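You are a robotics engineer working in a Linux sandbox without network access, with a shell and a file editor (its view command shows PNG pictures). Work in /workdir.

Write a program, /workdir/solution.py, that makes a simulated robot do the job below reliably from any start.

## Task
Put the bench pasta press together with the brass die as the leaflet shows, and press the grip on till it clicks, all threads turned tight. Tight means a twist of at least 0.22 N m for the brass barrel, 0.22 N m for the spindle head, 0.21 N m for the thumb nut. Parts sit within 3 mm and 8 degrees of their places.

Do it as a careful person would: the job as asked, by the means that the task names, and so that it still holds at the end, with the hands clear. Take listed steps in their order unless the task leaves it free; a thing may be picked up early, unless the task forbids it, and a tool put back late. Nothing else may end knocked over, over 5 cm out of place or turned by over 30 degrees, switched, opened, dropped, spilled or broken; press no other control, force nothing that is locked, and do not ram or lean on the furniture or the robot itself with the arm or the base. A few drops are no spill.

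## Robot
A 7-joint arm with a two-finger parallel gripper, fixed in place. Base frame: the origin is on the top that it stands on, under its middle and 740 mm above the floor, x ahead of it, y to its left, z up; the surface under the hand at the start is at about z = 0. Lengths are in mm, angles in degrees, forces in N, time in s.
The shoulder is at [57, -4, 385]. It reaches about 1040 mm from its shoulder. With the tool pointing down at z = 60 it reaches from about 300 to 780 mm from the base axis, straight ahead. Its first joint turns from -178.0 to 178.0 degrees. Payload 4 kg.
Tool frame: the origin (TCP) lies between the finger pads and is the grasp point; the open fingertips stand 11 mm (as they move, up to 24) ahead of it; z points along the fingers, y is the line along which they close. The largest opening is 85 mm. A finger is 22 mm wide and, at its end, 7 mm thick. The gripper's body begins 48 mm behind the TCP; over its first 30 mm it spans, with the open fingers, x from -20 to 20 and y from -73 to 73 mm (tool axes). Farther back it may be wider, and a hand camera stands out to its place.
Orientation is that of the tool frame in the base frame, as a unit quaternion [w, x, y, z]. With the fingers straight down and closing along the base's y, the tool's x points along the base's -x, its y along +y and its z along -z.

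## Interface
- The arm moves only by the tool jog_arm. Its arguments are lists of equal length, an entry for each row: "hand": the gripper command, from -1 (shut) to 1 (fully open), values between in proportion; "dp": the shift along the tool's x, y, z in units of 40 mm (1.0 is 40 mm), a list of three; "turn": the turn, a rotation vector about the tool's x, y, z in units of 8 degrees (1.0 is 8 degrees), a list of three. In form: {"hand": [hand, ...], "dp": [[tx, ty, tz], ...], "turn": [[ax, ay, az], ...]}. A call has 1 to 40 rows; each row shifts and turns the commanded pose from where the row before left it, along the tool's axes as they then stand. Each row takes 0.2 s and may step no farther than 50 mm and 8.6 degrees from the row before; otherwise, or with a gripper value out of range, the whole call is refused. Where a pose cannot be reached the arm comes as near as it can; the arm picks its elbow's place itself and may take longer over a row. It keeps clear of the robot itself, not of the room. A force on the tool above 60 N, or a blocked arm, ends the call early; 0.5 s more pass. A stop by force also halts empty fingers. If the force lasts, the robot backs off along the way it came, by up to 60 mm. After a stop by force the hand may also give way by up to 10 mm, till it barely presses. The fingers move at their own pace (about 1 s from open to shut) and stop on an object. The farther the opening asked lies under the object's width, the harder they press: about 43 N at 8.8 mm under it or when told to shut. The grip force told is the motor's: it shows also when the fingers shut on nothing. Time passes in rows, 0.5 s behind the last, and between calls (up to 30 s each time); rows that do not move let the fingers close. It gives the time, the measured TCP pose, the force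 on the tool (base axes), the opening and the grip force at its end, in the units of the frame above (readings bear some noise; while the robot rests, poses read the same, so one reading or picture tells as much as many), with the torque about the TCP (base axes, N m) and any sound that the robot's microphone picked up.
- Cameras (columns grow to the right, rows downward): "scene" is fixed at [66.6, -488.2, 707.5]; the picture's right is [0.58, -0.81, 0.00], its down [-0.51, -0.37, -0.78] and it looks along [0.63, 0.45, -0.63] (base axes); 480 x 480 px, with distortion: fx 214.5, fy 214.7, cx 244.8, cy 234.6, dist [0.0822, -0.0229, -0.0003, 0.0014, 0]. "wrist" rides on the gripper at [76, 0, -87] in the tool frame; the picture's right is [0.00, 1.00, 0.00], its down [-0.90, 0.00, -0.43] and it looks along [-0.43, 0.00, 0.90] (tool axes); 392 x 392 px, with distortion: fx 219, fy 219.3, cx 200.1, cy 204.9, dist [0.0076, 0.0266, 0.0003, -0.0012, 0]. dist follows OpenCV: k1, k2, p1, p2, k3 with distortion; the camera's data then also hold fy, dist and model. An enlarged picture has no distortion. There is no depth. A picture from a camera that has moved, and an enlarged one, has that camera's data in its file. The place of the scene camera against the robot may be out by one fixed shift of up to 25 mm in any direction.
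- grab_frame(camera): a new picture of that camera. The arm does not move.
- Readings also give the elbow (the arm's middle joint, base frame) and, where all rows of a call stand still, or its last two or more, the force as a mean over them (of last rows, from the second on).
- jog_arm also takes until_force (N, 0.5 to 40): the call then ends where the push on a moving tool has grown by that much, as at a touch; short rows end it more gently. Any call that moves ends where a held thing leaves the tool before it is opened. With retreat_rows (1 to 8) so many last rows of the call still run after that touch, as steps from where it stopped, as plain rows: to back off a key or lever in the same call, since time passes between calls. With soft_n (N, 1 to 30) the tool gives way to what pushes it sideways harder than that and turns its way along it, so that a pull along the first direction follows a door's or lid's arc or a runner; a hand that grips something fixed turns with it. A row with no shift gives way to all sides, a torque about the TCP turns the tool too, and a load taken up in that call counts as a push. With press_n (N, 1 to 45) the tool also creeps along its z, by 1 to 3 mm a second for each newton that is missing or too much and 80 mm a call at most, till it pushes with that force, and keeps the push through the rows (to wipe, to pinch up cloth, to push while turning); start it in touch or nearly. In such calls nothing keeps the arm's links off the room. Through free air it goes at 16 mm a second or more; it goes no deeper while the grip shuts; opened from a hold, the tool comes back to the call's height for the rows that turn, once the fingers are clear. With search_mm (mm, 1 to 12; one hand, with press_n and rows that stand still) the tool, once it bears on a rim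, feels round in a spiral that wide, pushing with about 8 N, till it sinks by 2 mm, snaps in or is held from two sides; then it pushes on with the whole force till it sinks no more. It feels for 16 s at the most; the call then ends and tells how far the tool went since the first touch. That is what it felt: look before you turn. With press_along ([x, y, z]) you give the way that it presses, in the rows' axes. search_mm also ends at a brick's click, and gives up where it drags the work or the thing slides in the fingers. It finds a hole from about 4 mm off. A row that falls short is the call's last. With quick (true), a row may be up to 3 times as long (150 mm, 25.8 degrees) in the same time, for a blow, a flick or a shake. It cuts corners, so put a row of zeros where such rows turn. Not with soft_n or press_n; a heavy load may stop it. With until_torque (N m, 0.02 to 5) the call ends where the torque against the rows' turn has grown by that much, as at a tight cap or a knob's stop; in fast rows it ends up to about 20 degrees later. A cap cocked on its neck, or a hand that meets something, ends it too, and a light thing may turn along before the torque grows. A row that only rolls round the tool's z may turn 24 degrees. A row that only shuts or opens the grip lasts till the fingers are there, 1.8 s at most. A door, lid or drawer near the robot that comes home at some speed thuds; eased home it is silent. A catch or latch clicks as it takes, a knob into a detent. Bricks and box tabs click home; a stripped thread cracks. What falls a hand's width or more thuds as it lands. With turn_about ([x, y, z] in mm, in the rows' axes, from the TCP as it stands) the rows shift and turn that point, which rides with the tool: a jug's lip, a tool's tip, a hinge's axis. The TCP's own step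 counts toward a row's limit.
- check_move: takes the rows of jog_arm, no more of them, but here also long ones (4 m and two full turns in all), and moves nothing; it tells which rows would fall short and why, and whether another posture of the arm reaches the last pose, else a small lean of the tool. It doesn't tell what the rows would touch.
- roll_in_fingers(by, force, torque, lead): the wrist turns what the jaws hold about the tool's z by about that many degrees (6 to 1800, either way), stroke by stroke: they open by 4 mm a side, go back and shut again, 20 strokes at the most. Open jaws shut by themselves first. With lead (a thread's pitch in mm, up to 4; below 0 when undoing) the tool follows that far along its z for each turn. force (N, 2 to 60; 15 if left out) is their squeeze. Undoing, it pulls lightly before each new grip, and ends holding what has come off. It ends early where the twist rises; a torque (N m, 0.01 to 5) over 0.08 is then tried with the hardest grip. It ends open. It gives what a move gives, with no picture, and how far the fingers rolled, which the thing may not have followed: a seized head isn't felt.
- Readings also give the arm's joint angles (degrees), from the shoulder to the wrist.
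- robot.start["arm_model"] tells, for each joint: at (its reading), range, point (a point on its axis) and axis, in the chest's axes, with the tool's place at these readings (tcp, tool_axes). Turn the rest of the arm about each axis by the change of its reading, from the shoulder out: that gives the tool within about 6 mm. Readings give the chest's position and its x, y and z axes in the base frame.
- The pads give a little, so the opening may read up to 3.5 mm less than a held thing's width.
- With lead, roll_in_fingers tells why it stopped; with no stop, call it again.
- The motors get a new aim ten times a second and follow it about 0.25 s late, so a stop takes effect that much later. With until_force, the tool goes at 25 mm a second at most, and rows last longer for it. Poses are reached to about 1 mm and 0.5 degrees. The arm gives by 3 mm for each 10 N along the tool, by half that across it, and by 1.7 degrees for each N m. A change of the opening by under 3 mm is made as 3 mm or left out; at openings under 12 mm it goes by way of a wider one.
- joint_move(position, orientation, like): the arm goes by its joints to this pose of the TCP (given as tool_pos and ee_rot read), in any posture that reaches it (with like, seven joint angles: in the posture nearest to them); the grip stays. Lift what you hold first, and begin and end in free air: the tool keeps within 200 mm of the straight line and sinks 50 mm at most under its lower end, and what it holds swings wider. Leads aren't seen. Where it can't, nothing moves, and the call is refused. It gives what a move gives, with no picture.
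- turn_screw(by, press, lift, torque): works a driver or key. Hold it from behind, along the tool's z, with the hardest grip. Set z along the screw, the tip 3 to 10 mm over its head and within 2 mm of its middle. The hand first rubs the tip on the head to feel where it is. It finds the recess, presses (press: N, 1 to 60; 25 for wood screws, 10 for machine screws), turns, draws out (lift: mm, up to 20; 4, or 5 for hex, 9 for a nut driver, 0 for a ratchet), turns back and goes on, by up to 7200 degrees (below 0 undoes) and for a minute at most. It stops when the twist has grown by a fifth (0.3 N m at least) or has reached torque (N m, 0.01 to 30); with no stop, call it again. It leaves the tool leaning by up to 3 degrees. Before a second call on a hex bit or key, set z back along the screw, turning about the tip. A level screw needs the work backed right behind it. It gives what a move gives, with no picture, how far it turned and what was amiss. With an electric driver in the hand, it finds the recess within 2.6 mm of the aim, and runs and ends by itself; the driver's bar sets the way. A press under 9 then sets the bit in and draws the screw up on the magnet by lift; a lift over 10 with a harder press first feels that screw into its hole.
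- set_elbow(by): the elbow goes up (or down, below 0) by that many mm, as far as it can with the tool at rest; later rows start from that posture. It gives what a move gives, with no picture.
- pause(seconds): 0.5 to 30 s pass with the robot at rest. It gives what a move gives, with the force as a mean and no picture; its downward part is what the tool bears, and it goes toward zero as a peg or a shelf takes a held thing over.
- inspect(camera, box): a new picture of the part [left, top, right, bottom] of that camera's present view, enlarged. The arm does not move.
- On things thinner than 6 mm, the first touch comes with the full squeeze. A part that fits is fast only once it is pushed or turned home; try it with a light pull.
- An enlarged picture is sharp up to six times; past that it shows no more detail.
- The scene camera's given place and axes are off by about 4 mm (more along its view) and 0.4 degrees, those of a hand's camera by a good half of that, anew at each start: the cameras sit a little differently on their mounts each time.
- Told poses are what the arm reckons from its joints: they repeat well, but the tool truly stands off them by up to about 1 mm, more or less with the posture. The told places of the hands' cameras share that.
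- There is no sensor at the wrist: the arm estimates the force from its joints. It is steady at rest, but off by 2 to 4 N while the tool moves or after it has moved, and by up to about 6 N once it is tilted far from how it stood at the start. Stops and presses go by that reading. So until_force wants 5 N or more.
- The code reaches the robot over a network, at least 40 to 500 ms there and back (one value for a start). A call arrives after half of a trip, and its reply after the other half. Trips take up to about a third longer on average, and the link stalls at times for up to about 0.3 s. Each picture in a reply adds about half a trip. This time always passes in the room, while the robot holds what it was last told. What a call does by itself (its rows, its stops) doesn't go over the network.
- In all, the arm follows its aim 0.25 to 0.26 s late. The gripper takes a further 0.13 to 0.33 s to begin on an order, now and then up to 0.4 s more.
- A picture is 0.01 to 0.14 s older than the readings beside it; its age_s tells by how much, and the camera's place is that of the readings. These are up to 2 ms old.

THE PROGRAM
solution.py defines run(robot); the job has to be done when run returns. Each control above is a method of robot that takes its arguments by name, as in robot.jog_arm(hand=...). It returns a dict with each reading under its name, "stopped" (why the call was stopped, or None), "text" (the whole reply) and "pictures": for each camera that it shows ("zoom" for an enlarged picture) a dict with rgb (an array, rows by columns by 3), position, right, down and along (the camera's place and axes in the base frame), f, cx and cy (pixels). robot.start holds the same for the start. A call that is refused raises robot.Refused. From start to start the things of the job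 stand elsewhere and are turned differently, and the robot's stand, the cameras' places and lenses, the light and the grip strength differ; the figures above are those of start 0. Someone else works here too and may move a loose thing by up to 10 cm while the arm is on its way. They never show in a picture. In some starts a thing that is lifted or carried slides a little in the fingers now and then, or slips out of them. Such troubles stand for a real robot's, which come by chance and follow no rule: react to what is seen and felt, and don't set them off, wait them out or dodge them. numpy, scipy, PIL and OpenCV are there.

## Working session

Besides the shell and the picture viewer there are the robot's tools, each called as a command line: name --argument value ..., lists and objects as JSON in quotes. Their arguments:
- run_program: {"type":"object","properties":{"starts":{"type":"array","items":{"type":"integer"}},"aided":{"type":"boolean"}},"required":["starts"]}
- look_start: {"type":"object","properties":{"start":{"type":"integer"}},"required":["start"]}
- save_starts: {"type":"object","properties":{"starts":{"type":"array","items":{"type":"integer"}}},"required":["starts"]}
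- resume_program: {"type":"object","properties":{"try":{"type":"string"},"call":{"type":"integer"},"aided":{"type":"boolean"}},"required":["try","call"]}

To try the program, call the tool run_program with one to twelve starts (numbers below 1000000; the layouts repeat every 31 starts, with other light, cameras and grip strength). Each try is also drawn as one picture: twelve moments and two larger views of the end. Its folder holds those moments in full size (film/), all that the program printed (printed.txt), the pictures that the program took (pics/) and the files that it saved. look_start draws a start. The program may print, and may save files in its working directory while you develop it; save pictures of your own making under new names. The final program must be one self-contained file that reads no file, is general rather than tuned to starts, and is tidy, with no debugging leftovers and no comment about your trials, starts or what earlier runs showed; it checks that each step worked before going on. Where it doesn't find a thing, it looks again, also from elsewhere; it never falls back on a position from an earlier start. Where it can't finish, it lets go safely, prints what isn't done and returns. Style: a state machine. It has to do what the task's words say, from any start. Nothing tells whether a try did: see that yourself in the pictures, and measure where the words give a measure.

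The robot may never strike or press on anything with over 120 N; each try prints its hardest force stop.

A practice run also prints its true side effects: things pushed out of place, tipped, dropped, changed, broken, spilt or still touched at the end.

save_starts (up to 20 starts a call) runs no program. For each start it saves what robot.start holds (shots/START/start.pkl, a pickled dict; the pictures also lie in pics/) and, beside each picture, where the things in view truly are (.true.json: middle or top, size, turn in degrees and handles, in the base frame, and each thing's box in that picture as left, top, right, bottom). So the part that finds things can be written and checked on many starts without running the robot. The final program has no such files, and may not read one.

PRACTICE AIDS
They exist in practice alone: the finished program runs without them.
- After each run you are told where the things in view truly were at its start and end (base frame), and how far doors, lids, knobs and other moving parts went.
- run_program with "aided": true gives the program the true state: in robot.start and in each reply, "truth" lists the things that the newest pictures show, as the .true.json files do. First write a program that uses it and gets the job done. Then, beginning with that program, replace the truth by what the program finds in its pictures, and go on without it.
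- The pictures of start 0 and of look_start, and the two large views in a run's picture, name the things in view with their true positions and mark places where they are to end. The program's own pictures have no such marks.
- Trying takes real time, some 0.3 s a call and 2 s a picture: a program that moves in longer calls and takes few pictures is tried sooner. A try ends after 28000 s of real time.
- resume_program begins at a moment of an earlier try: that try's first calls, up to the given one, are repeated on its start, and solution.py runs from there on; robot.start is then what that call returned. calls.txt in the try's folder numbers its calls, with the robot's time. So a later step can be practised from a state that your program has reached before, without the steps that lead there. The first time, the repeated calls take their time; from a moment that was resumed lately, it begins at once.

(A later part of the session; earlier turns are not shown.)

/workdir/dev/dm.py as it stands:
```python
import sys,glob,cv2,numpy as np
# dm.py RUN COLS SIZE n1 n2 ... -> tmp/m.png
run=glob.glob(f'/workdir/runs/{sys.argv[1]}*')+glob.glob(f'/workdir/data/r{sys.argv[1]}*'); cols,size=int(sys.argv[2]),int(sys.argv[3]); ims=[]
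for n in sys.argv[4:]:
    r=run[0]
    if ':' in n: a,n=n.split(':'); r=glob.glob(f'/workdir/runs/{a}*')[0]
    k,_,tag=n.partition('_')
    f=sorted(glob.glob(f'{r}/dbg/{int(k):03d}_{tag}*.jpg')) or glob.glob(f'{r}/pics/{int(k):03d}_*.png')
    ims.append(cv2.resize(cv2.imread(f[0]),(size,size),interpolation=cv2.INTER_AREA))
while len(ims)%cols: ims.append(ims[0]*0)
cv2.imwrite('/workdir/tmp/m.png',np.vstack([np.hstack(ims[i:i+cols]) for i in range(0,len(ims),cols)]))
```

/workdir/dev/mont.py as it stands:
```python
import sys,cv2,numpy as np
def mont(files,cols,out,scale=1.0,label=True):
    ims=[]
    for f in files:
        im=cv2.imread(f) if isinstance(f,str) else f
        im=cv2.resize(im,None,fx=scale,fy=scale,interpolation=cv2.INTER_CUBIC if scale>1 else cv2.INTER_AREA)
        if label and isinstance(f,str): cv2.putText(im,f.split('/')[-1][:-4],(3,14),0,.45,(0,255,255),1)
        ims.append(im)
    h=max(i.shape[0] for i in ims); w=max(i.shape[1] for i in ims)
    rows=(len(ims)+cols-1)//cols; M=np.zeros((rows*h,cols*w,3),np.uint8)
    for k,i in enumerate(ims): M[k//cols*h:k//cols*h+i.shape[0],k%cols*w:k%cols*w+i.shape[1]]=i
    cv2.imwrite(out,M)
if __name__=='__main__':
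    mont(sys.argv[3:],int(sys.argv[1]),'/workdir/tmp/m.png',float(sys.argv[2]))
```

```bash
cd /workdir; du -sh runs/032_start31 runs/032_start31/*; mkdir -p data/b032; for d in runs/032_start*; do n=$(basename $d); mkdir -p data/b032/$n; cp -r $d/dbg $d/log.txt $d/printed.txt $d/calls.txt data/b032/$n/ 2>/dev/null; done; du -sh data; df -h . | tail -1; grep -v '^>>' runs/032_start31/log.txt | cut -c1-220
```

```text
58M	runs/032_start31
713M	data
/dev/vda        252G  3.0G   79G   4% /
===== FIND_STAND 0 t 0.0 call 0
===== CALIBRATE 0 t 0.0 call 2
cal 12 stand score 0.69 len 7516 [-1.7 -0.5  4.2] [418.1   6.9  -0. ]
===== SURVEY 0 t 40.0 call 12
leaflet 14 leaflet score 0.0 len 0 [522.5 237.6 133.9]
spot 16 [ 373.  -124.2   15. ] ('brass die', array([ 373.5, -124.8,    9. ]), 0.75, 144)
spot 17 [757.2 -42.6  15. ] ('spindle head', array([778.6, -36.6,  19.3]), 0.81, 376)
spot 18 [163.8 133.6  15. ] ('blue die', array([164.2, 133.6,   9. ]), 0.75, 148)
spot 19 [319.4 187.3  15. ] ('piston', array([318.9, 187. ,  21. ]), 0.74, 194)
spot 20 [224.3  43.2  15. ] ('brass barrel', array([258.3,  29.9,  33.1]), 0.71, 236)
spot 21 [ 720.  -260.8   15. ] ('crank arm', array([ 701.4, -290.6,   14. ]), 0.88, 185)
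spot 22 [ 667.4 -216.1   15. ] ('wooden grip', array([ 664.3, -212.2,   12.8]), 0.85, 120)
spot 23 [ 520.2 -112.9   15. ] ('thumb nut', array([ 521.1, -113.2,    9.5]), 0.91, 94)
===== LOCATE 0 t 70.1 call 27
spot 30 [ 375.4 -122.1   15. ] ('brass die', array([ 373.7, -124.3,    9. ]), 0.65, 102)
spot 31 [ 522.  -112.5   15. ] ('thumb nut', array([ 520.8, -112.9,    9.5]), 0.87, 81)
rest? [([369.0, -107.0], 0.03, 365), ([401.0, -112.0], 0.05, 417), ([381.0, -119.0], 0.08, 296)]
refine 33 brass die score 0.93 len 819 [ 373.4 -124.7    9. ] 0
refine 35 brass die score 0.93 len 819 [ 373.4 -124.7    9. ] 0
===== TAKE 0 t 83.0 call 35
plan MOUNT 2.1 w 53 open 75.0 lean 10 pitch 10 [ 2.   0.5 25. ] 1.4
confirm 41 brass die score 0.96 len 417 [-0.2  0.6 -0.1] [-0.2  0.7  0. ] 0.96
SETBACK the fingers did not get hold of the brass die
===== RECOVER 0 t 107.2 call 46
===== LOCATE 0 t 110.2 call 47
spot 50 [469.2 -97.5  15. ] ('brass die', array([469. , -98.3,   9. ]), 0.73, 135)
spot 51 [ 522.2 -112.6   15. ] ('thumb nut', array([ 520.6, -112.4,    9.5]), 0.89, 83)
rest? [([500.0, -197.0], 0.82, 493), ([450.0, -78.0], 0.02, 397), ([480.0, -95.0], 0.06, 256)]
rest 52 crank rest score 0.0 len 0 [ 500.3 -196.8    6. ]
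refine 53 brass die score 0.91 len 831 [469.1 -98.3   9. ] 0
refine 55 brass die score 0.91 len 831 [469.1 -98.3   9. ] 0
===== TAKE 0 t 121.6 call 55
plan MOUNT 1.9 w 53 open 75.0 lean 0 pitch 0 [ 0.   0.  25.7] 1.4
confirm 60 brass die score 0.92 len 413 [-0.2  0.1 -0.4] [-0.1  0.1  0. ] 0.89
held 66 brass die score 0.98 len 0 [0.98, 0.98, 0.98, 0.98] 4 [0.7 0.4] [467.9 -98.1  69.8]
===== MOUNT 0 t 142.2 call 66
held 70 brass die score 0.98 len 0 [0.98, 0.98, 0.98, 0.98] 4 [0.7 0. ] [417.4   6.9 112.3]
stack 70 stand score 0.7 len 592 [0.1 0.1 0.2]
off 0.8 0.2
depth -0.6383390022143374
held 73 brass die score 0.95 len 0 [0.95, 0.95, 0.95, 0.95] 4 [0.6 0.2] [418.4   6.5  94.5]
===== CHECK 1 t 157.5 call 75
check 77 brass die score 0.93 len 404 [ 0.1 -0.5 -0.2] 0.3 -0.0
===== LOCATE 1 t 160.5 call 77
spot 80 [163.3 135.3  15. ] ('blue die', array([163.7, 134.3,   9. ]), 0.72, 137)
spot 81 [227.3  42.1  15. ] ('brass barrel', array([260.1,  29.7,  33.1]), 0.82, 198)
refine 82 brass barrel score 0.62 len 1234 [257.7  30.8  33.1] 97
refine 84 brass barrel score 0.62 len 1234 [257.7  30.8  33.1] 97
===== TAKE 1 t 174.2 call 84
plan MOUNT 5.3 w 54.8 open 76.8 lean 15 pitch 100 [ 7.4  2.  44.6] 1.0
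confirm 89 brass barrel score 0.7 len 997 [ 0.1  0.  -0.5] [0.3 0.1 0. ] 0.69
held 95 brass barrel score 0.71 len 0 [0.71, 0.71, 0.4, 0.36] 4 [0.5 0.1] [301.5  12.5 109.6]
===== MOUNT 1 t 197.9 call 95
REFUSED 97 joint_move it found no way there; nothing moved [-37, 50, -31, 119, -11, 69, -43] [-59, 79, -16, 104, -50, 86, -9] [416.  -1. 219.] [229.2, 83.3, 233.7]
REFUSED 98 joint_move it found no way there; nothing moved [-47, 64, -22, 111, -31, 78, -25] [-59, 79, -16, 104, -50, 86, -9] [416.  -1. 219.] [316.3, 80.7, 245.2]
held 102 brass barrel score 0.64 len 0 [0.64, 0.64, 0.43, 0.29] 4 [2.  1.3] [418.3   7.5 122.8]
stack 102 brass die score 0.61 len 405 [-0.6 -1.1 -0.6]
off 2.3 1.2
depth 1.6836567785310024
held 105 brass barrel score 0.72 len 0 [0.57, 0.72, 0.72, 0.29] 4 [8.1 8.9] [419.9  15.3 106. ]
SETBACK the brass barrel did not go on
===== RECOVER 1 t 220.7 call 106
===== MOUNT 1 t 225.6 call 108
held 110 brass barrel score 0.63 len 0 [0.52, 0.63, 0.33, 0.61] 4 [9.  6.8] [415.1  -2.8 116.1]
stack 110 brass die score 0.66 len 469 [-0.7 -0.8 -0.4]
off 12.0 6.8
held 112 brass barrel score 0.64 len 0 [0.64, 0.63, 0.34, 0.27] 4 [1.8 1.3] [416.4   5.7 122.3]
stack 112 brass die score 0.64 len 423 [-0.8 -0.9 -0.6]
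off 1.9 1.5
depth 0.2914320447644059
held 115 brass barrel score 0.73 len 0 [0.58, 0.71, 0.73, 0.29] 4 [7.8 7.7] [420.2  14.4 103.8]
SETBACK the brass barrel did not go on
===== RECOVER 1 t 237.9 call 116
===== MOUNT 1 t 242.8 call 118
held 120 brass barrel score 0.62 len 0 [0.56, 0.62, 0.38, 0.62] 4 [7.5 5.8] [415.   -0.8 117.6]
stack 120 brass die score 0.63 len 474 [-0.6 -0.3 -0.4]
off 10.2 5.8
held 122 brass barrel score 0.62 len 0 [0.62, 0.62, 0.36, 0.28] 4 [0.3 0.2] [417.    5.9 123.8]
stack 122 brass die score 0.68 len 437 [-0.6 -0.8 -0.4]
off 0.5 0.4
depth 0.2682175890187466
held 125 brass barrel score 0.62 len 0 [0.62, 0.67, 0.73, 0.3] 4 [1.4 0.6] [417.4   6.4  94.9]
===== CHECK 2 t 257.0 call 127
check 131 brass barrel score 0.72 len 943 [-0.5 -0.  -1.4] 0.2 0.0
===== FASTEN 2 t 264.5 call 131
stack 135 brass barrel score 0.76 len 1054 [-0.1 -0.1  0.3]
===== CHECK 2 t 433.8 call 164
check 168 brass barrel score 0.82 len 942 [-0.2  0.2 -1.3] 0.2 0.0
===== LOCATE 2 t 441.5 call 168
spot 173 [318.1 187.   15. ] ('piston', array([318.3, 187.6,  21. ]), 0.73, 185)
spot 174 [385.8  70.9  15. ] None
refine 175 piston score 0.76 len 1083 [318.3 187.9  21. ] 0
refine 177 piston score 0.76 len 1083 [318.3 187.9  21. ] 0
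===== TAKE 2 t 459.6 call 177
plan MOUNT 2.7 w 18 open 40.0 lean 10 pitch 10 [ 1.4  2.4 56. ] 1.7
confirm 180 piston score 0.92 len 536 [-0.5 -0.4 -0.6] [-0.4 -0.1  0. ] 0.92
held 186 piston score 0.85 len 0 [0.85, 0.85, 0.85, 0.84] 4 [0.5 0.1] [317.9 186.7  70. ]
===== MOUNT 2 t 478.5 call 186
held 190 piston score 0.85 len 0 [0.85, 0.85, 0.85, 0.85] 4 [0.3 0.4] [418.    7.1 198.1]
stack 190 brass barrel score 0.61 len 617 [ 0.2  0.5 -0.4]
off 0.5 0.3
depth 0.7521096904041542
held 193 piston score 0.62 len 0 [0.62, 0.61, 0.6, 0.46] 4 [0.8 0.7] [417.8   6.7 158.5]
===== CHECK 3 t 497.4 call 195
check 197 piston score 0.62 len 388 [ 0.3  0.4 -1.1] 0.1 0.0
===== LOCATE 3 t 499.6 call 197
spot 201 [751.2 -40.7  15. ] ('spindle head', array([777.1, -35.7,  19.3]), 0.65, 257)
spot 202 [ 666.6 -100.9   15. ] None
refine 203 spindle head score 0.54 len 1990 [777.4 -35.5  19.3] 111
refine 205 spindle head score 0.54 len 1990 [777.4 -35.5  19.3] 111
===== TAKE 3 t 512.9 call 205
plan MOUNT 4.3 w 64.8 open 85.0 lean 1 pitch 110 [5.1 0.  8.2] 1.3
confirm 209 spindle head score 0.65 len 750 [-0.8 -0.2 -1.5] [-0.2 -0.1  0. ] 0.56
held 215 spindle head score 0.65 len 0 [0.65, 0.65, 0.65, 0.65] 4 [0.5 0.6] [734.4 -45.5 105. ]
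===== MOUNT 3 t 537.6 call 215
REFUSED 217 joint_move it found no way there; nothing moved [-5, 10, -1, 75, 2, 89, 15] [-69, 10, 0, 75, -75, 87, -162] [ 485. -280.  749.] [475.4, -36.4, 518.8]
REFUSED 220 joint_move it found no way there; nothing moved [-68, 37, -8, 108, -75, 88, -162] [-69, 65, -19, 140, -75, 87, -162] [414.   3. 396.] [500.6, -194.0, 434.1]
REFUSED 220 joint_move it found no way there; nothing moved [-68, 37, -8, 108, -75, 88, -162] [-69, 51, -13, 124, -75, 87, -162] [465. -88. 375.] [500.6, -194.0, 434.1]
REFUSED 222 joint_move it found no way there; nothing moved [-68, 51, -12, 124, -76, 88, -162] [-69, 65, -19, 140, -75, 87, -162] [414.   3. 396.] [464.7, -87.5, 374.8]
held 226 spindle head score 0.71 len 0 [0.71, 0.71, 0.71, 0.46] 4 [1.8 4.9] [418.6   6.6 196.8]
stack 226 piston score 0.67 len 288 [-1.7 -1.1 -0.4]
off 2.7 4.9
held 228 spindle head score 0.72 len 0 [0.71, 0.71, 0.72, 0.71] 4 [0.3 0. ] [416.5   5.7 197.4]
stack 228 piston score 0.61 len 287 [-1.1 -0.4 -0.2]
off 1.0 0.1
depth 1.8449476569611534
held 231 spindle head score 0.69 len 0 [0.69, 0.69, 0.69, 0.69] 4 [1.1 0.5] [418.1   7.5 180.8]
===== CHECK 4 t 580.0 call 233
check 236 spindle head score 0.26 len 888 [-0.3  3.7  1.7] 5.0 -0.1
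check 238 spindle head score 0.7 len 1746 [0.2 5.8 1.6] 22.1 -2.5
check 240 spindle head score 0.7 len 2623 [0.2 5.7 1.6] 22.2 -2.4
===== TAKE 3 t 597.0 call 240
plan MOUNT 1.6 w 39 open 61.0 lean 18 pitch 40 [ 4.8  4.8 43.6] 1.1
confirm 244 spindle head score 0.79 len 858 [ 0.2 -0.2 -0.2] [0. 0. 0.] 0.79
held 250 spindle head score 0.85 len 0 [0.85, 0.85, 0.46, 0.52] 4 [1.3 0.1] [437.7  30.9 243.7]
===== MOUNT 3 t 622.0 call 250
held 252 spindle head score 0.84 len 0 [0.84, 0.84, 0.44, 0.44] 4 [0.5 0.2] [418.4   5.8 197.6]
stack 252 piston score 0.0 len 0 [0. 0. 0.]
SETBACK the piston doesn't show where it should be
===== RECOVER 3 t 625.9 call 252
===== MOUNT 3 t 629.7 call 253
held 255 spindle head score 0.84 len 0 [0.83, 0.84, 0.45, 0.4] 4 [0.5 0.1] [418.4   6.2 197.4]
stack 255 piston score 0.0 len 0 [0. 0. 0.]
SETBACK the piston doesn't show where it should be
===== RECOVER 3 t 630.9 call 255
===== PARK 3 t 634.9 call 256
held 259 spindle head score 0.83 len 0 [0.83, 0.83, 0.5, 0.52] 4 [0.8 0.4] [ 378.7 -352.7   25.3]
===== LOCATE 3 t 649.1 call 263
spot 266 [ 388.2 -356.8   15. ] ('spindle head', array([ 380.2, -353.1,   45.9]), 0.74, 311)
refine 267 spindle head score 0.75 len 1814 [ 379.9 -352.9   45.9] 0
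refine 269 spindle head score 0.75 len 1814 [ 379.9 -352.9   45.9] 0
===== TAKE 3 t 656.9 call 269
plan MOUNT 1.4 w 39 open 61.0 lean 40 pitch 40 [-1.7 -6.5 43.6] 1.1
confirm 272 spindle head score 0.77 len 859 [ 0.1  0.1 -2.1] [ 0. -0.  0.] 0.73
held 278 spindle head score 0.8 len 0 [0.8, 0.8, 0.37, 0.58] 4 [3.2 0.4] [ 380.4 -352.8   67.1]
===== MOUNT 3 t 672.7 call 278
held 281 spindle head score 0.81 len 0 [0.81, 0.81, 0.39, 0.36] 4 [1.  0.4] [418.4   6.1 198.3]
stack 281 piston score 0.0 len 0 [0. 0. 0.]
SETBACK the piston doesn't show where it should be
===== RECOVER 3 t 678.1 call 281
===== MOUNT 3 t 682.1 call 282
held 284 spindle head score 0.81 len 0 [0.81, 0.81, 0.38, 0.36] 4 [0.4 0.1] [418.6   6.6 197.9]
stack 284 piston score 0.0 len 0 [0. 0. 0.]
SETBACK the piston doesn't show where it should be
===== RECOVER 3 t 683.3 call 284
===== PARK 3 t 687.3 call 285
held 288 spindle head score 0.82 len 0 [0.81, 0.82, 0.42, 0.45] 4 [0.6 0.3] [ 378.3 -353.9   24.3]
===== LOCATE 3 t 700.6 call 292
spot 295 [ 379.4 -354.9   15. ] ('spindle head', array([ 379.4, -353.9,   45.9]), 0.71, 282)
refine 296 spindle head score 0.74 len 1814 [ 379.4 -353.9   45.9] 0
refine 298 spindle head score 0.74 len 1814 [ 379.4 -353.9   45.9] 0
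===== TAKE 3 t 707.8 call 298
plan MOUNT 1.4 w 39 open 61.0 lean 40 pitch 40 [-1.7 -6.5 43.6] 1.1
confirm 301 spindle head score 0.78 len 861 [-0.   0.6 -1.9] [-0.1  0.4  0. ] 0.74
held 307 spindle head score 0.82 len 0 [0.81, 0.82, 0.35, 0.55] 4 [3.  0.6] [ 378.8 -353.8   66.7]
===== MOUNT 3 t 723.2 call 307
held 310 spindle head score 0.82 len 0 [0.82, 0.82, 0.42, 0.44] 4 [0.8 0.6] [418.4   6.8 198.3]
stack 310 piston score 0.0 len 0 [0. 0. 0.]
SETBACK the piston doesn't show where it should be
===== RECOVER 3 t 728.8 call 310
===== MOUNT 3 t 732.7 call 311
held 313 spindle head score 0.83 len 0 [0.83, 0.83, 0.41, 0.44] 4 [0.7 0.2] [417.8   7.  196.9]
stack 313 piston score 0.0 len 0 [0. 0. 0.]
SETBACK the piston doesn't show where it should be
===== RECOVER 3 t 733.9 call 313
===== PARK 3 t 737.9 call 314
held 317 spindle head score 0.83 len 0 [0.82, 0.83, 0.35, 0.53] 4 [0.6 0.3] [ 378.8 -353.1   24.8]
===== LOCATE 3 t 750.6 call 321
spot 324 [ 378.2 -356.2   15. ] ('spindle head', array([ 378.7, -354.5,   45.9]), 0.7, 274)
refine 325 spindle head score 0.72 len 1811 [ 378.7 -354.5   45.9] 0
refine 327 spindle head score 0.72 len 1811 [ 378.7 -354.5   45.9] 0
===== TAKE 3 t 757.8 call 327
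plan MOUNT 1.4 w 39 open 61.0 lean 40 pitch 40 [-1.7 -6.5 43.6] 1.1
confirm 330 spindle head score 0.79 len 859 [ 0.   0.5 -2. ] [-0.1  0.4  0. ] 0.75
held 336 spindle head score 0.81 len 0 [0.79, 0.81, 0.42, 0.53] 4 [3.  0.5] [ 378.4 -354.1   67.1]
===== MOUNT 3 t 773.3 call 336
held 339 spindle head score 0.82 len 0 [0.82, 0.82, 0.43, 0.43] 4 [1.6 0.3] [417.9   7.2 199. ]
stack 339 piston score 0.0 len 0 [0. 0. 0.]
SETBACK the piston doesn't show where it should be
===== RECOVER 3 t 778.8 call 339
===== MOUNT 3 t 782.7 call 340
held 342 spindle head score 0.8 len 0 [0.8, 0.8, 0.39, 0.45] 4 [0.3 0.1] [418.6   6.7 197.7]
stack 342 piston score 0.0 len 0 [0. 0. 0.]
SETBACK the piston doesn't show where it should be
===== RECOVER 3 t 783.9 call 342
===== PARK 3 t 787.9 call 343
held 346 spindle head score 0.84 len 0 [0.84, 0.83, 0.48, 0.54] 4 [1.  0.2] [ 379.  -352.7   24.5]
===== LOCATE 3 t 801.4 call 350
spot 353 [ 379. -356.   15.] ('spindle head', array([ 378.7, -354.5,   45.9]), 0.71, 286)
refine 354 spindle head score 0.72 len 1814 [ 378.5 -354.6   45.9] 0
refine 356 spindle head score 0.72 len 1814 [ 378.5 -354.6   45.9] 0
===== TAKE 3 t 808.3 call 356
plan MOUNT 1.4 w 39 open 61.0 lean 40 pitch 40 [-1.7 -6.5 43.6] 1.1
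confirm 359 spindle head score 0.8 len 861 [ 0.1  0.4 -1.9] [0.  0.3 0. ] 0.75
held 365 spindle head score 0.8 len 0 [0.79, 0.8, 0.35, 0.55] 4 [2.9 0.4] [ 378.4 -354.5   67.6]
===== MOUNT 3 t 824.0 call 365
held 368 spindle head score 0.85 len 0 [0.84, 0.85, 0.48, 0.4] 4 [3.7 1.9] [418.8   7.1 194.5]
stack 368 piston score 0.0 len 0 [0. 0. 0.]
SETBACK the piston doesn't show where it should be
===== RECOVER 3 t 829.4 call 368
===== MOUNT 3 t 835.2 call 370
held 372 spindle head score 0.76 len 0 [0.76, 0.76, 0.44, 0.37] 4 [0.9 0.2] [417.5   7.2 197.9]
stack 372 piston score 0.0 len 0 [0. 0. 0.]
SETBACK the piston doesn't show where it should be
===== GIVE_UP 3 t 836.9 call 372
held 376 spindle head score 0.83 len 0 [0.8, 0.83, 0.53, 0.47] 4 [6.2 2.9] [ 379.  -351.1   18.7]
```

```bash
cd /workdir; python dev/dm.py 032_start31 4 392 102_held 105_held 115_held 125_held 228_held 231_held 238_check 252_held
```

```text
(no output)
```

View /workdir/tmp/m.png

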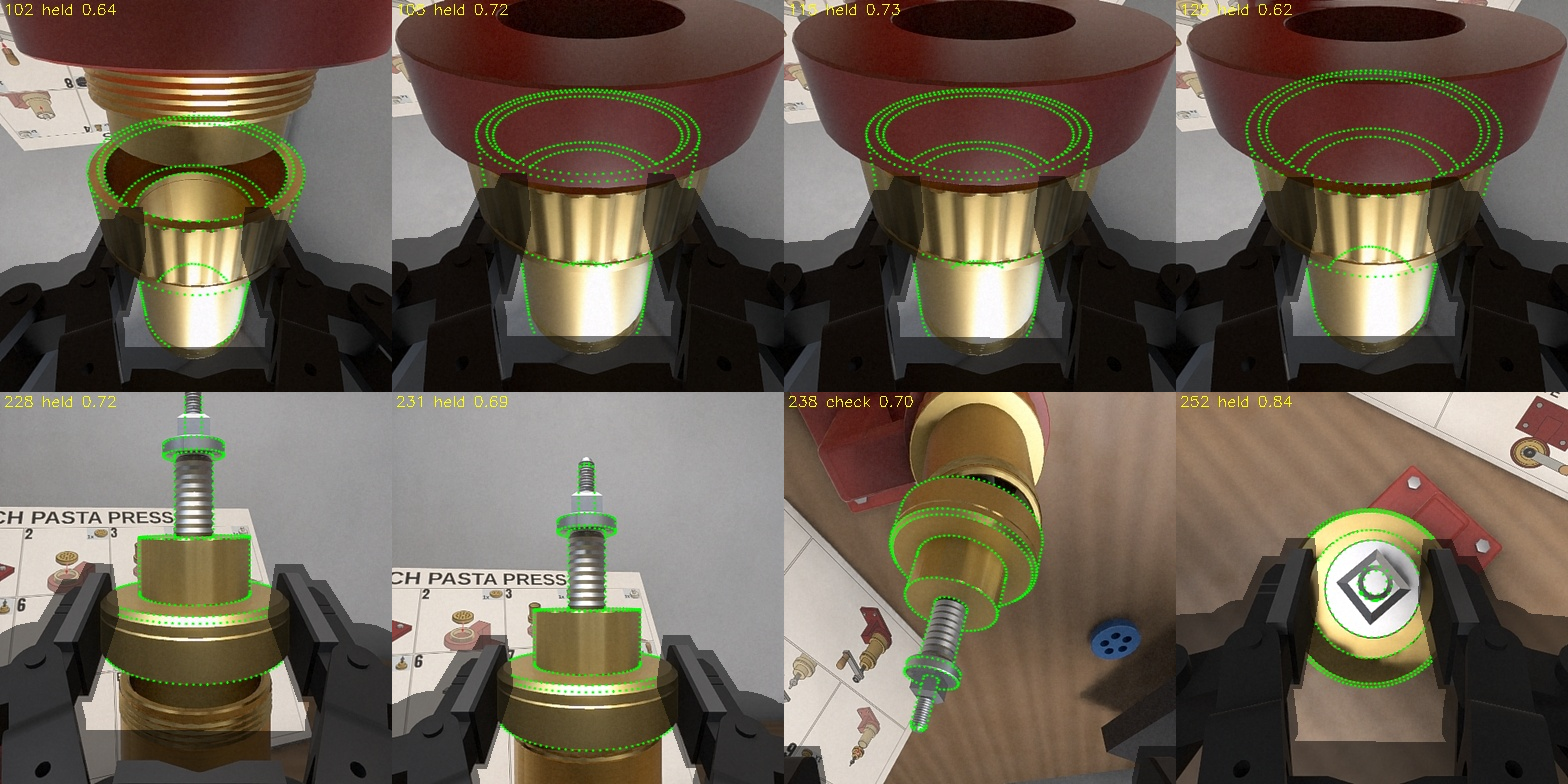

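```bash
cd /workdir; grep '^>> \(4[0-6]\|22[6-9]\|23[0-3]\) ' runs/032_start31/log.txt | cut -c1-330
```

```text
>> 40 joint_move {} 0 96.7 [384.5, -121.5, 78.5] [-2.5, 1.1, -0.1] 0.03 75.2 [4, 48, 29, 118, -32, 31, 62] {}
>> 42 jog_arm {} 1 98.7 [381.4, -122.1, 62.8] [-1.7, 0.0, 1.4] -0.11 75.2 [3, 50, 27, 119, -33, 28, 64] {}
>> 43 jog_arm {'until_force': 10} 8 101.3 [375.5, -124.0, 24.9] [-1.7, 0.0, 0.9] 0.02 75.2 [-1, 54, 22, 119, -36, 21, 66] {}
>> 44 jog_arm {} 3 103.5 [375.4, -123.6, 24.9] [-1.7, 0.1, 0.9] 0.03 41.2 [-1, 54, 22, 119, -36, 21, 66] {}
>> 45 jog_arm {} 3 105.7 [375.5, -123.6, 24.9] [-1.6, 0.0, 1.0] 0.02 75.2 [-1, 54, 22, 119, -36, 21, 66] {}
>> 46 jog_arm {} 3 107.2 [384.1, -120.7, 79.1] [-2.2, -0.1, -0.5] -0.02 75.2 [4, 48, 29, 119, -33, 31, 63] {}
>> 227 jog_arm {'until_force': 12} 1 570.6 [411.7, 1.2, 205.7] [-2.3, -4.0, -7.4] 0.42 64.8 [-65, 97, -11, 117, -66, 91, -153] {}
>> 229 jog_arm {'until_force': 10} 2 573.0 [412.3, 1.8, 198.5] [-2.6, -2.0, -5.6] 0.15 64.8 [-65, 98, -11, 116, -66, 91, -153] {}
>> 230 jog_arm {'until_force': 8} 6 575.2 [412.4, 2.7, 189.4] [-2.7, -3.6, -6.2] 0.3 64.8 [-65, 100, -11, 114, -65, 91, -153] {'stopped': 'stopped in row 6: the force on the tool changed by as much as was asked; the commanded pose now lies on the ro'}
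>> 232 jog_arm {} 3 578.1 [412.3, 2.4, 189.0] [-1.9, -2.7, -2.2] 0.25 85.2 [-65, 100, -11, 114, -65, 91, -153] {}
>> 233 jog_arm {} 3 580.0 [380.9, -28.2, 171.7] [-3.8, -2.2, -0.3] 0.18 85.2 [-69, 100, -6, 110, -60, 95, -156] {'stopped': 'stopped in row 3: the arm was blocked (hand on something outside); the commanded pose is now the measured one', 'the wrist leant on something, up to 23 N': '', 'stops so far': '1'}
```

```bash
cd /workdir; grep '^>> \(23[3-9]\|24[0-3]\) ' runs/032_start31/log.txt | cut -c1-330; ls runs/032_start31 runs/032_start31/film; cat runs/032_start31/printed.txt | tail -30; grep -h "leant\|blocked\|force on the tool rose\|above" runs/032_*/log.txt | cut -c1-330 | head -30
```

```text
>> 233 jog_arm {} 3 580.0 [380.9, -28.2, 171.7] [-3.8, -2.2, -0.3] 0.18 85.2 [-69, 100, -6, 110, -60, 95, -156] {'stopped': 'stopped in row 3: the arm was blocked (hand on something outside); the commanded pose is now the measured one', 'the wrist leant on something, up to 23 N': '', 'stops so far': '1'}
>> 234 joint_move {} 0 585.7 [418.7, 8.2, 362.6] [-3.1, -1.3, -0.7] 0.03 85.2 [-22, 6, -2, 115, -29, 58, -85] {'the wrist leant on something, up to 7 N': '', 'stops so far': '1'}
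>> 235 joint_move {} 0 587.3 [418.4, 8.1, 312.5] [-0.5, -2.2, 1.4] 0.15 85.2 [-22, 10, -3, 121, -33, 49, -79] {'stops so far': '1'}
>> 237 joint_move {} 0 591.5 [418.3, 7.3, 312.5] [-2.3, 0.5, 0.2] -0.16 85.2 [-14, 25, 0, 99, -18, 75, -38] {'stops so far': '1'}
>> 239 joint_move {} 0 597.0 [417.4, 7.2, 312.5] [-0.9, -0.3, 0.4] -0.25 85.2 [0, 31, -1, 89, 0, 86, -1] {'stops so far': '1'}
>> 241 jog_arm {} 3 603.1 [417.4, 7.0, 312.6] [-0.9, -0.2, 0.4] -0.26 61.2 [0, 31, -1, 89, 0, 86, -1] {'stops so far': '1'}
>> 242 joint_move {} 0 604.7 [417.1, 8.0, 362.6] [-1.8, -0.9, -0.3] -0.11 61.2 [0, 28, -1, 84, 0, 94, -1] {'stops so far': '1'}
>> 243 joint_move {} 0 611.7 [421.2, 5.9, 276.3] [-1.9, -0.7, -0.2] -0.14 61.2 [-14, 20, 0, 112, -20, 56, 116] {'stops so far': '1'}
runs/032_start31:
calls.txt
dbg
film
film.png
log.txt
pics
printed.txt
solution.py

runs/032_start31/film:
00_0s.png
01_26s.png
02_75s.png
03_101s.png
04_146s.png
05_190s.png
06_267s.png
07_350s.png
08_492s.png
09_612s.png
10_793s.png
11_854s.png
107 46 TAKE the fingers did not get hold of the brass die
221 106 MOUNT the brass barrel did not go on
238 116 MOUNT the brass barrel did not go on
626 252 MOUNT the piston doesn't show where it should be
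631 255 MOUNT the piston doesn't show where it should be
678 281 MOUNT the piston doesn't show where it should be
683 284 MOUNT the piston doesn't show where it should be
729 310 MOUNT the piston doesn't show where it should be
734 313 MOUNT the piston doesn't show where it should be
779 339 MOUNT the piston doesn't show where it should be
784 342 MOUNT the piston doesn't show where it should be
829 368 MOUNT the piston doesn't show where it should be
837 372 MOUNT the piston doesn't show where it should be
Not done: spindle head, crank arm, thumb nut, wooden grip; the piston doesn't show where it should be.
>> 233 jog_arm {} 3 580.0 [380.9, -28.2, 171.7] [-3.8, -2.2, -0.3] 0.18 85.2 [-69, 100, -6, 110, -60, 95, -156] {'stopped': 'stopped in row 3: the arm was blocked (hand on something outside); the commanded pose is now the measured one', 'the wrist leant on something, up to 23 N': '', 'stops so far': '1'}
>> 234 joint_move {} 0 585.7 [418.7, 8.2, 362.6] [-3.1, -1.3, -0.7] 0.03 85.2 [-22, 6, -2, 115, -29, 58, -85] {'the wrist leant on something, up to 7 N': '', 'stops so far': '1'}
```

```bash
cd /workdir; grep -v '^>>' runs/032_start49/log.txt | cut -c1-200 | awk '/call 1[5-9][0-9]|call 2[0-3][0-9]/{p=1} p' | head -90
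```

```text
===== CHECK 3 t 372.9 call 150
check 152 piston score 0.7 len 397 [ 0.1  0.3 -1.1] 0.1 -0.0
===== LOCATE 3 t 374.4 call 152
spot 156 [488.2 306.8  15. ] ('spindle head', array([504.1, 332.1,  19.3]), 0.49, 91)
rest? [([485.0, 309.0], 0.09, 267), ([513.0, 309.0], 0.06, 307), ([506.0, 272.0], 0.0, 403)]
refine 158 spindle head score 0.46 len 1972 [504.  331.9  19.3] 111
refine 160 spindle head score 0.46 len 1972 [504.  331.9  19.3] 111
===== TAKE 3 t 383.6 call 160
plan MOUNT 3.0 w 64.8 open 85.0 lean 31 pitch 80 [0.4 0.  6.1] 1.3
confirm 163 spindle head score 0.62 len 857 [-1.  -1.4 -0.6] [-0.6 -0.7 -0. ] 0.6
held 169 spindle head score 0.49 len 0 [0.49, 0.49, 0.49, 0.31] 4 [0.9 0.5] [480.8 294.1 105.2]
===== MOUNT 3 t 401.5 call 169
REFUSED 170 joint_move it found no way there; nothing moved [40, 59, -1, 40, 10, 112, 19] [66, 59, 20, 84, 43, 95, -141] [461. 152. 313.] [483.3, 298.7, 294.0]
held 174 spindle head score 0.71 len 0 [0.71, 0.71, 0.27, 0.71] 4 [1.2 0.9] [461.3 151.3 196.7]
stack 174 piston score 0.0 len 0 [0. 0. 0.]
SETBACK the piston doesn't show where it should be
===== RECOVER 3 t 415.9 call 174
===== MOUNT 3 t 421.1 call 176
held 178 spindle head score 0.69 len 0 [0.69, 0.69, 0.69, 0.29] 4 [0.2 0.2] [460.8 150.9 197.7]
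stack 178 piston score 0.0 len 0 [0. 0. 0.]
SETBACK the piston doesn't show where it should be
===== RECOVER 3 t 422.3 call 178
===== MOUNT 3 t 425.7 call 179
held 181 spindle head score 0.7 len 0 [0.7, 0.7, 0.3, 0.33] 4 [0.2 0.2] [460.9 150.9 198. ]
stack 181 piston score 0.0 len 0 [0. 0. 0.]
SETBACK the piston doesn't show where it should be
===== RECOVER 3 t 426.7 call 181
===== PARK 3 t 430.1 call 182
held 188 spindle head score 0.58 len 0 [0.28, 0.46, 0.57, 0.19] 29 [ 7.7 24.1] [350.7 401.6  66.6]
===== LOCATE 3 t 450.1 call 192
spot 195 [360.6 387.1  15. ] None
SETBACK the spindle head is no longer where it was
===== RECOVER 3 t 452.1 call 195
===== SURVEY 3 t 455.9 call 196
spot 199 [353.9 387.6  15. ] ('spindle head', array([382.2, 370.4,  19.3]), 0.52, 122)
spot 200 [173.6 381.5  15. ] ('wooden grip', array([174.3, 381.3,  12.8]), 0.66, 65)
spot 201 [359.  209.2  15. ] ('thumb nut', array([359.8, 210.4,   9.5]), 0.98, 102)
===== LOCATE 3 t 457.7 call 201
spot 204 [361.  386.5  15. ] None
SETBACK the spindle head is no longer where it was
===== RECOVER 3 t 462.2 call 204
===== SURVEY 3 t 466.2 call 205
spot 208 [353.4 388.1  15. ] ('spindle head', array([382.2, 369.9,  19.3]), 0.52, 130)
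spot 209 [172.8 379.8  15. ] ('wooden grip', array([174.2, 381. ,  12.8]), 0.67, 67)
spot 210 [358.8 209.7  15. ] ('thumb nut', array([359.7, 210.2,   9.5]), 0.97, 101)
===== LOCATE 3 t 468.1 call 210
spot 213 [361.  386.3  15. ] None
SETBACK the spindle head is no longer where it was
===== RECOVER 3 t 472.7 call 213
===== SURVEY 3 t 476.8 call 214
spot 217 [355.2 387.5  15. ] None
spot 218 [172.9 380.9  15. ] ('wooden grip', array([174.1, 381.1,  12.8]), 0.66, 65)
spot 219 [359.1 208.7  15. ] ('thumb nut', array([359.6, 210.3,   9.5]), 0.97, 97)
spot 222 [732.6 241.6  15. ] ('blue die', array([731.6, 240.7,   9. ]), 0.7, 127)
spot 223 [353.2 384.   15. ] None
spot 224 [538.9   7.8  15. ] ('crank arm', array([539. ,  35.7,  14. ]), 0.71, 191)
spot 225 [396.5 357.4  15. ] ('spindle head', array([382.4, 370.3,  19.3]), 0.55, 96)
===== LOCATE 3 t 509.8 call 229
spot 232 [361.1 386.7  15. ] None
SETBACK the spindle head is no longer where it was
===== RECOVER 3 t 513.4 call 232
===== SURVEY 3 t 517.6 call 233
spot 236 [353.2 387.9  15. ] ('spindle head', array([382.2, 370.3,  19.3]), 0.52, 130)
spot 237 [172.7 379.7  15. ] ('wooden grip', array([174.3, 381.5,  12.8]), 0.69, 73)
spot 238 [358.4 209.4  15. ] ('thumb nut', array([359.8, 210.5,   9.5]), 0.99, 103)
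===== LOCATE 3 t 519.5 call 238
spot 241 [360.  386.4  15. ] None
SETBACK the spindle head is no longer where it was
===== RECOVER 3 t 524.2 call 241
===== SURVEY 3 t 528.3 call 242
spot 245 [353.5 388.2  15. ] ('spindle head', array([382.1, 370.2,  19.3]), 0.53, 136)
spot 246 [172.9 380.2  15. ] ('wooden grip', array([174.2, 381.4,  12.8]), 0.66, 66)
spot 247 [358.7 209.4  15. ] ('thumb nut', array([359.7, 210.6,   9.5]), 0.96, 96)
===== LOCATE 3 t 530.2 call 247
spot 250 [360.1 386.7  15. ] None
SETBACK the spindle head is no longer where it was
===== RECOVER 3 t 534.6 call 250
===== SURVEY 3 t 538.8 call 251
spot 254 [354.2 388.4  15. ] ('spindle head', array([382.3, 370. ,  19.3]), 0.53, 133)
spot 255 [173.8 379.9  15. ] ('wooden grip', array([174.4, 381.1,  12.8]), 0.68, 70)
spot 256 [359.7 209.7  15. ] ('thumb nut', array([359.7, 210.3,   9.5]), 0.98, 99)
===== LOCATE 3 t 540.9 call 256
spot 259 [361.7 386.6  15. ] None
SETBACK the spindle head is no longer where it was
===== RECOVER 3 t 545.4 call 259
===== SURVEY 3 t 549.5 call 260
spot 263 [354.2 388.2  15. ] None
spot 264 [173.8 379.9  15. ] ('wooden grip', array([174.1, 381.1,  12.8]), 0.67, 67)
spot 265 [359.7 209.5  15. ] ('thumb nut', array([359.7, 210.3,   9.5]), 0.95, 94)
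spot 268 [731.4 240.4  15. ] ('blue die', array([731.5, 240.5,   9. ]), 0.69, 123)
```

```bash
cd /workdir; ls runs/032_start49/pics | head -5; ls runs/032_start49/pics | wc -l; python dev/dm.py 032_start49 4 392 158_refine 160_refine 163_confirm 169_held 174_held 188_held; cp tmp/m.png tmp/m1.png; python dev/mont.py 4 1 runs/032_start49/pics/{195,199,204,225}_zoom.png
```

```text
000_scene.json
000_scene.png
000_wrist.json
000_wrist.png
001_zoom.json
286[ WARN:0@0.005] global loadsave.cpp:275 findDecoder imread_('runs/032_start49/pics/195_zoom.png'): can't open/read file: check file path/integrity
Traceback (most recent call last):
  File "/workdir/dev/mont.py", line 14, in <module>
    mont(sys.argv[3:],int(sys.argv[1]),'/workdir/tmp/m.png',float(sys.argv[2]))
    ~~~~^^^^^^^^^^^^^^^^^^^^^^^^^^^^^^^^^^^^^^^^^^^^^^^^^^^^^^^^^^^^^^^^^^^^^^^
  File "/workdir/dev/mont.py", line 6, in mont
    im=cv2.resize(im,None,fx=scale,fy=scale,interpolation=cv2.INTER_CUBIC if scale>1 else cv2.INTER_AREA)
cv2.error: OpenCV(4.12.0) /io/opencv/modules/imgproc/src/resize.cpp:4208: error: (-215:Assertion failed) !ssize.empty() in function 'resize'
```

View /workdir/tmp/m1.png

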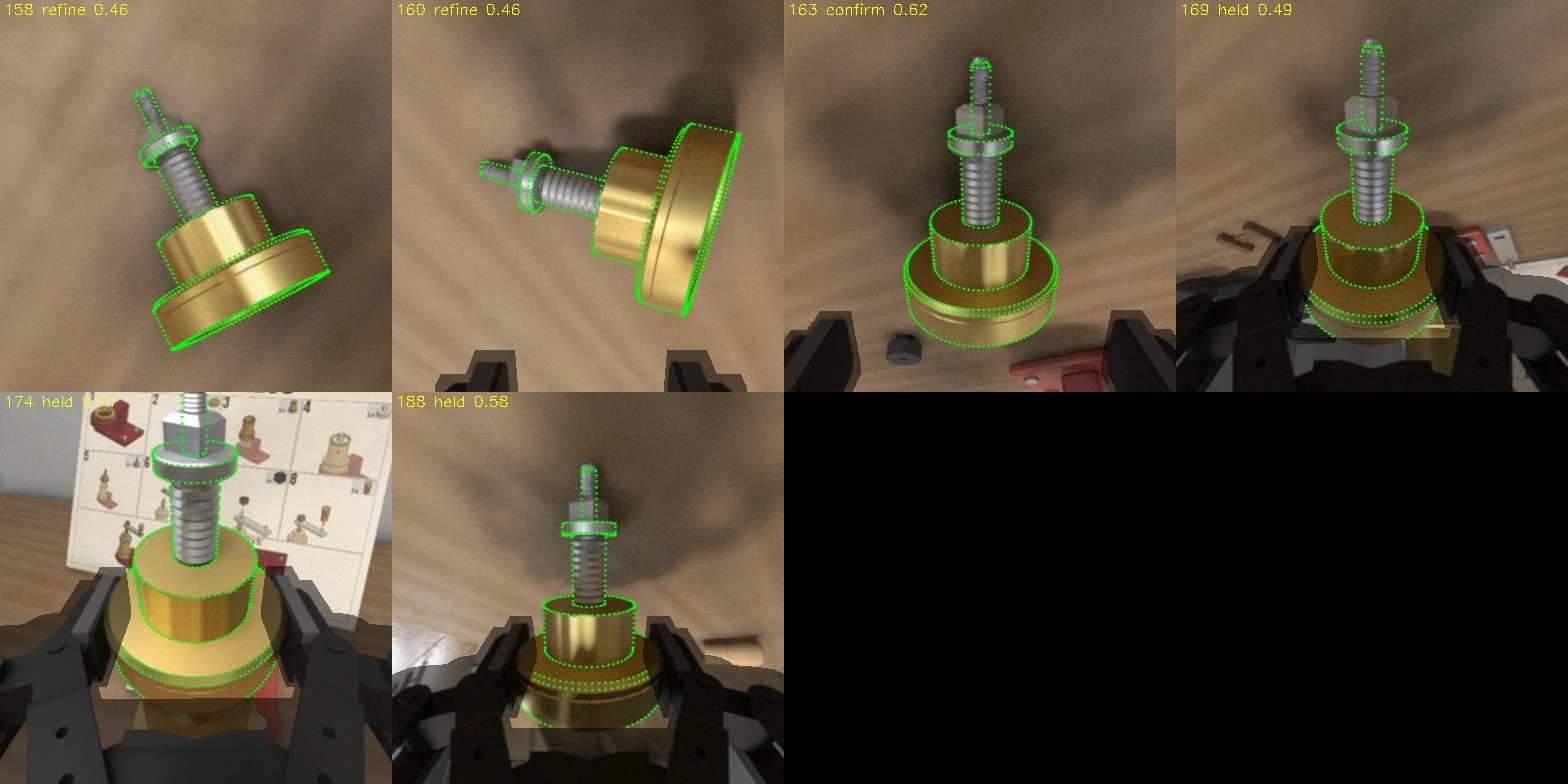

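```bash
cd /workdir; grep -v '^>>' runs/032_start35/log.txt | cut -c1-200 | awk '/call 7[0-9]/{p=1} p' | head -75; echo ......; grep -v '^>>' runs/032_start35/log.txt | cut -c1-200 | awk '/call 3[3-9][0-9]/{p=1} p' | head -40
```

```text
===== MOUNT 1 t 144.3 call 76
held 79 brass barrel score 0.66 len 0 [0.66, 0.66, 0.55, 0.49] 4 [1.  0.4] [488.6 -63.8 122.8]
stack 79 brass die score 0.33 len 83 [-0.9  3.5 -0.3]
off 3.8 0.5
held 81 brass barrel score 0.65 len 0 [0.65, 0.65, 0.48, 0.51] 4 [0.6 0.2] [487.4 -60.4 124.4]
stack 81 brass die score 0.25 len 77 [-0.4  3.7  0.3]
SETBACK the brass die doesn't show where it should be
===== RECOVER 1 t 155.5 call 81
===== MOUNT 1 t 158.9 call 82
held 84 brass barrel score 0.68 len 0 [0.68, 0.68, 0.56, 0.51] 4 [0.5 0.1] [488.2 -64.1 124. ]
stack 84 brass die score 0.25 len 81 [-0.1  1.6  0. ]
SETBACK the brass die doesn't show where it should be
===== RECOVER 1 t 159.9 call 84
===== MOUNT 1 t 163.3 call 85
held 87 brass barrel score 0.67 len 0 [0.67, 0.67, 0.56, 0.51] 4 [0.2 0.1] [488.2 -64.  123.7]
stack 87 brass die score 0.28 len 76 [-0.1  1.3  0.1]
SETBACK the brass die doesn't show where it should be
===== RECOVER 1 t 164.3 call 87
===== PARK 1 t 167.7 call 88
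held 92 brass barrel score 0.62 len 0 [0.62, 0.62, 0.54, 0.5] 4 [2.2 0.5] [ 454.2 -254.1   23.5]
===== LOCATE 1 t 181.1 call 96
spot 99 [ 452.5 -216.9   15. ] ('brass barrel', array([ 455.2, -255. ,   48. ]), 0.65, 257)
rest? [([464.0, -239.0], 0.18, 273), ([465.0, -258.0], 0.12, 216), ([449.0, -253.0], 0.26, 204)]
refine 101 brass barrel score 0.34 len 2006 [ 455.2 -255.1   48. ] 0
refine 103 brass barrel score 0.34 len 2006 [ 455.2 -255.1   48. ] 0
SETBACK the brass barrel doesn't show in the same place from both sides
===== RECOVER 1 t 188.1 call 103
===== LOCATE 1 t 191.4 call 104
spot 107 [ 360.  -173.2   15. ] ('brass barrel', array([ 387.2, -214.4,   48. ]), 0.66, 289)
spot 108 [ 555.5 -281.1   15. ] None
rest? [([367.0, -201.0], 0.24, 145), ([391.0, -217.0], 0.18, 230), ([385.0, -178.0], 0.08, 162)]
refine 110 brass barrel score 0.61 len 2059 [ 386.6 -214.    48. ] 0
refine 112 brass barrel score 0.61 len 2059 [ 386.6 -214.    48. ] 0
===== TAKE 1 t 198.8 call 112
plan MOUNT 1.5 w 54.8 open 76.8 lean 0 pitch 0 [ 0.   0.  60.8] 1.0
confirm 117 brass barrel score 0.71 len 1053 [0.2 0.5 0.8] [0.4 0.4 0. ] 0.69
SETBACK the fingers did not get hold of the brass barrel
===== RECOVER 1 t 216.9 call 122
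===== LOCATE 1 t 221.3 call 124
spot 127 [ 392.5 -194.3   15. ] ('brass barrel', array([ 387.4, -213.9,   48. ]), 0.66, 274)
rest? [([401.0, -218.0], 0.17, 227), ([390.0, -235.0], 0.09, 141), ([398.0, -213.0], 0.16, 266)]
refine 129 brass barrel score 0.67 len 2015 [ 387.5 -213.8   48. ] 0
refine 131 brass barrel score 0.67 len 2015 [ 387.5 -213.8   48. ] 0
===== TAKE 1 t 232.0 call 131
plan MOUNT 1.4 w 54.8 open 76.8 lean 0 pitch 0 [ 0.   0.  60.8] 1.0
confirm 135 brass barrel score 0.66 len 1058 [-0.2  0.1 -1.1] [-0.2  0.8 -0. ] 0.6
held 141 brass barrel score 0.72 len 0 [0.7, 0.7, 0.51, 0.72] 4 [2.5 0.4] [ 387.5 -213.9   68.1]
===== MOUNT 1 t 247.8 call 141
held 145 brass barrel score 0.77 len 0 [0.77, 0.77, 0.47, 0.77] 4 [1.3 0.2] [488.5 -64.8 123.3]
stack 145 brass die score 0.62 len 630 [-0.  -1.2 -0.3]
off 0.8 0.4
depth 0.4318329283474043
held 148 brass barrel score 0.85 len 0 [0.85, 0.84, 0.64, 0.84] 4 [1.7 0.5] [488.1 -64.   95.2]
===== CHECK 2 t 263.0 call 150
check 153 brass barrel score 0.78 len 946 [-0.   0.3 -1.3] 0.4 0.0
===== FASTEN 2 t 267.1 call 153
stack 157 brass barrel score 0.71 len 1064 [ 0.1 -0.7  0.4]
===== CHECK 2 t 425.3 call 180
check 184 brass barrel score 0.8 len 945 [ 0.1  0.1 -1.2] 0.5 0.0
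===== LOCATE 2 t 433.7 call 184
spot 188 [320.1 273.   15. ] ('piston', array([320. , 272.5,  21. ]), 0.68, 153)
spot 189 [326.5 142.   15. ] None
spot 190 [351.1 198.1  15. ] None
rest? [([417.0, 255.0], 0.03, 466), ([379.0, 260.0], 0.0, 473), ([335.0, 262.0], 0.04, 330)]
refine 192 piston score 0.61 len 1085 [319.4 273.2  21. ] 0
refine 194 piston score 0.61 len 1085 [319.4 273.2  21. ] 0
===== TAKE 2 t 447.8 call 194
plan MOUNT 2.7 w 18 open 40.0 lean 10 pitch 10 [-1.4  2.4 56. ] 1.7
confirm 197 piston score 0.87 len 534 [ 0.7 -0.2 -0.2] [ 0.6 -0.1  0. ] 0.87
held 203 piston score 0.7 len 0 [0.7, 0.7, 0.7, 0.69] 4 [0.5 0.5] [319.6 272.6  69.7]
===== MOUNT 2 t 463.6 call 203
held 206 piston score 0.8 len 0 [0.8, 0.8, 0.8, 0.8] 4 [0.2 0.5] [488.  -63.6 198.2]
stack 206 brass barrel score 0.62 len 605 [ 0.1  0.5 -0.4]
off 0.4 0.6
depth -0.835424802017485
......
===== MOUNT 4 t 779.8 call 330
held 333 crank arm score 0.89 len 0 [0.89, 0.89, 0.88, 0.89] 4 [0.4 0.4] [487.7 -64.4 276.9]
stack 333 spindle head score 0.75 len 669 [ 0.2 -0.1  0. ]
off 1.0 0.4
depth -0.7046086184770388
held 336 crank arm score 0.91 len 0 [0.89, 0.87, 0.91, 0.87] 4 [0.4 0.4] [488.3 -64.5 243.3]
===== CHECK 5 t 800.3 call 338
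check 340 crank arm score 0.88 len 495 [-0.5 -0.1  0.9] 7.7 0.3
===== LOCATE 5 t 803.0 call 340
spot 345 [375.9 -47.8  15. ] ('thumb nut', array([375.3, -47.4,   9.5]), 0.87, 81)
rest? [([377.0, -38.0], 0.1, 470), ([459.0, -35.0], 0.03, 504), ([414.0, 11.0], 0.01, 529)]
refine 347 thumb nut score 0.61 len 348 [374.9 -47.6   9.5] 0
refine 351 thumb nut score 0.61 len 348 [374.9 -47.6   9.5] 0
===== TAKE 5 t 817.1 call 351
plan MOUNT 1.9 w 27.6 open 49.6 lean 10 pitch 10 [ 1.4 -1.4 28.5] 1.3
SETBACK there is no free way for the arm
===== RECOVER 5 t 820.2 call 352
===== LOCATE 5 t 823.4 call 353
spot 356 [375.3 -47.1  15. ] ('thumb nut', array([374.7, -47.4,   9.5]), 0.94, 94)
spot 357 [450.1 -88.3  15. ] None
rest? [([420.0, -136.0], 0.01, 465), ([430.0, -131.0], 0.0, 400), ([430.0, -108.0], 0.01, 454)]
refine 359 thumb nut score 0.63 len 350 [374.6 -47.6   9.5] 0
refine 361 thumb nut score 0.63 len 350 [374.6 -47.6   9.5] 0
===== TAKE 5 t 830.6 call 361
plan MOUNT 1.9 w 27.6 open 49.6 lean 10 pitch 10 [ 1.4 -1.4 28.5] 1.3
SETBACK there is no free way for the arm
===== RECOVER 5 t 833.5 call 362
===== LOCATE 5 t 837.0 call 363
spot 366 [375.5 -47.3  15. ] ('thumb nut', array([374.8, -47.4,   9.5]), 0.89, 85)
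spot 367 [443.  -49.8  15. ] None
spot 368 [450.6 -86.   15. ] None
rest? [([423.0, -136.0], 0.01, 454), ([424.0, -134.0], 0.02, 436), ([439.0, -120.0], 0.0, 374)]
refine 370 thumb nut score 0.67 len 349 [374.7 -47.7   9.5] 0
refine 372 thumb nut score 0.67 len 349 [374.7 -47.7   9.5] 0
===== TAKE 5 t 845.0 call 372
plan MOUNT 1.9 w 27.6 open 49.6 lean 10 pitch 10 [ 1.4 -1.4 28.5] 1.3
SETBACK there is no free way for the arm
===== RECOVER 5 t 847.9 call 373
===== LOCATE 5 t 851.3 call 374
spot 377 [375.  -47.1  15. ] ('thumb nut', array([375. , -47.4,   9.5]), 0.9, 88)
```

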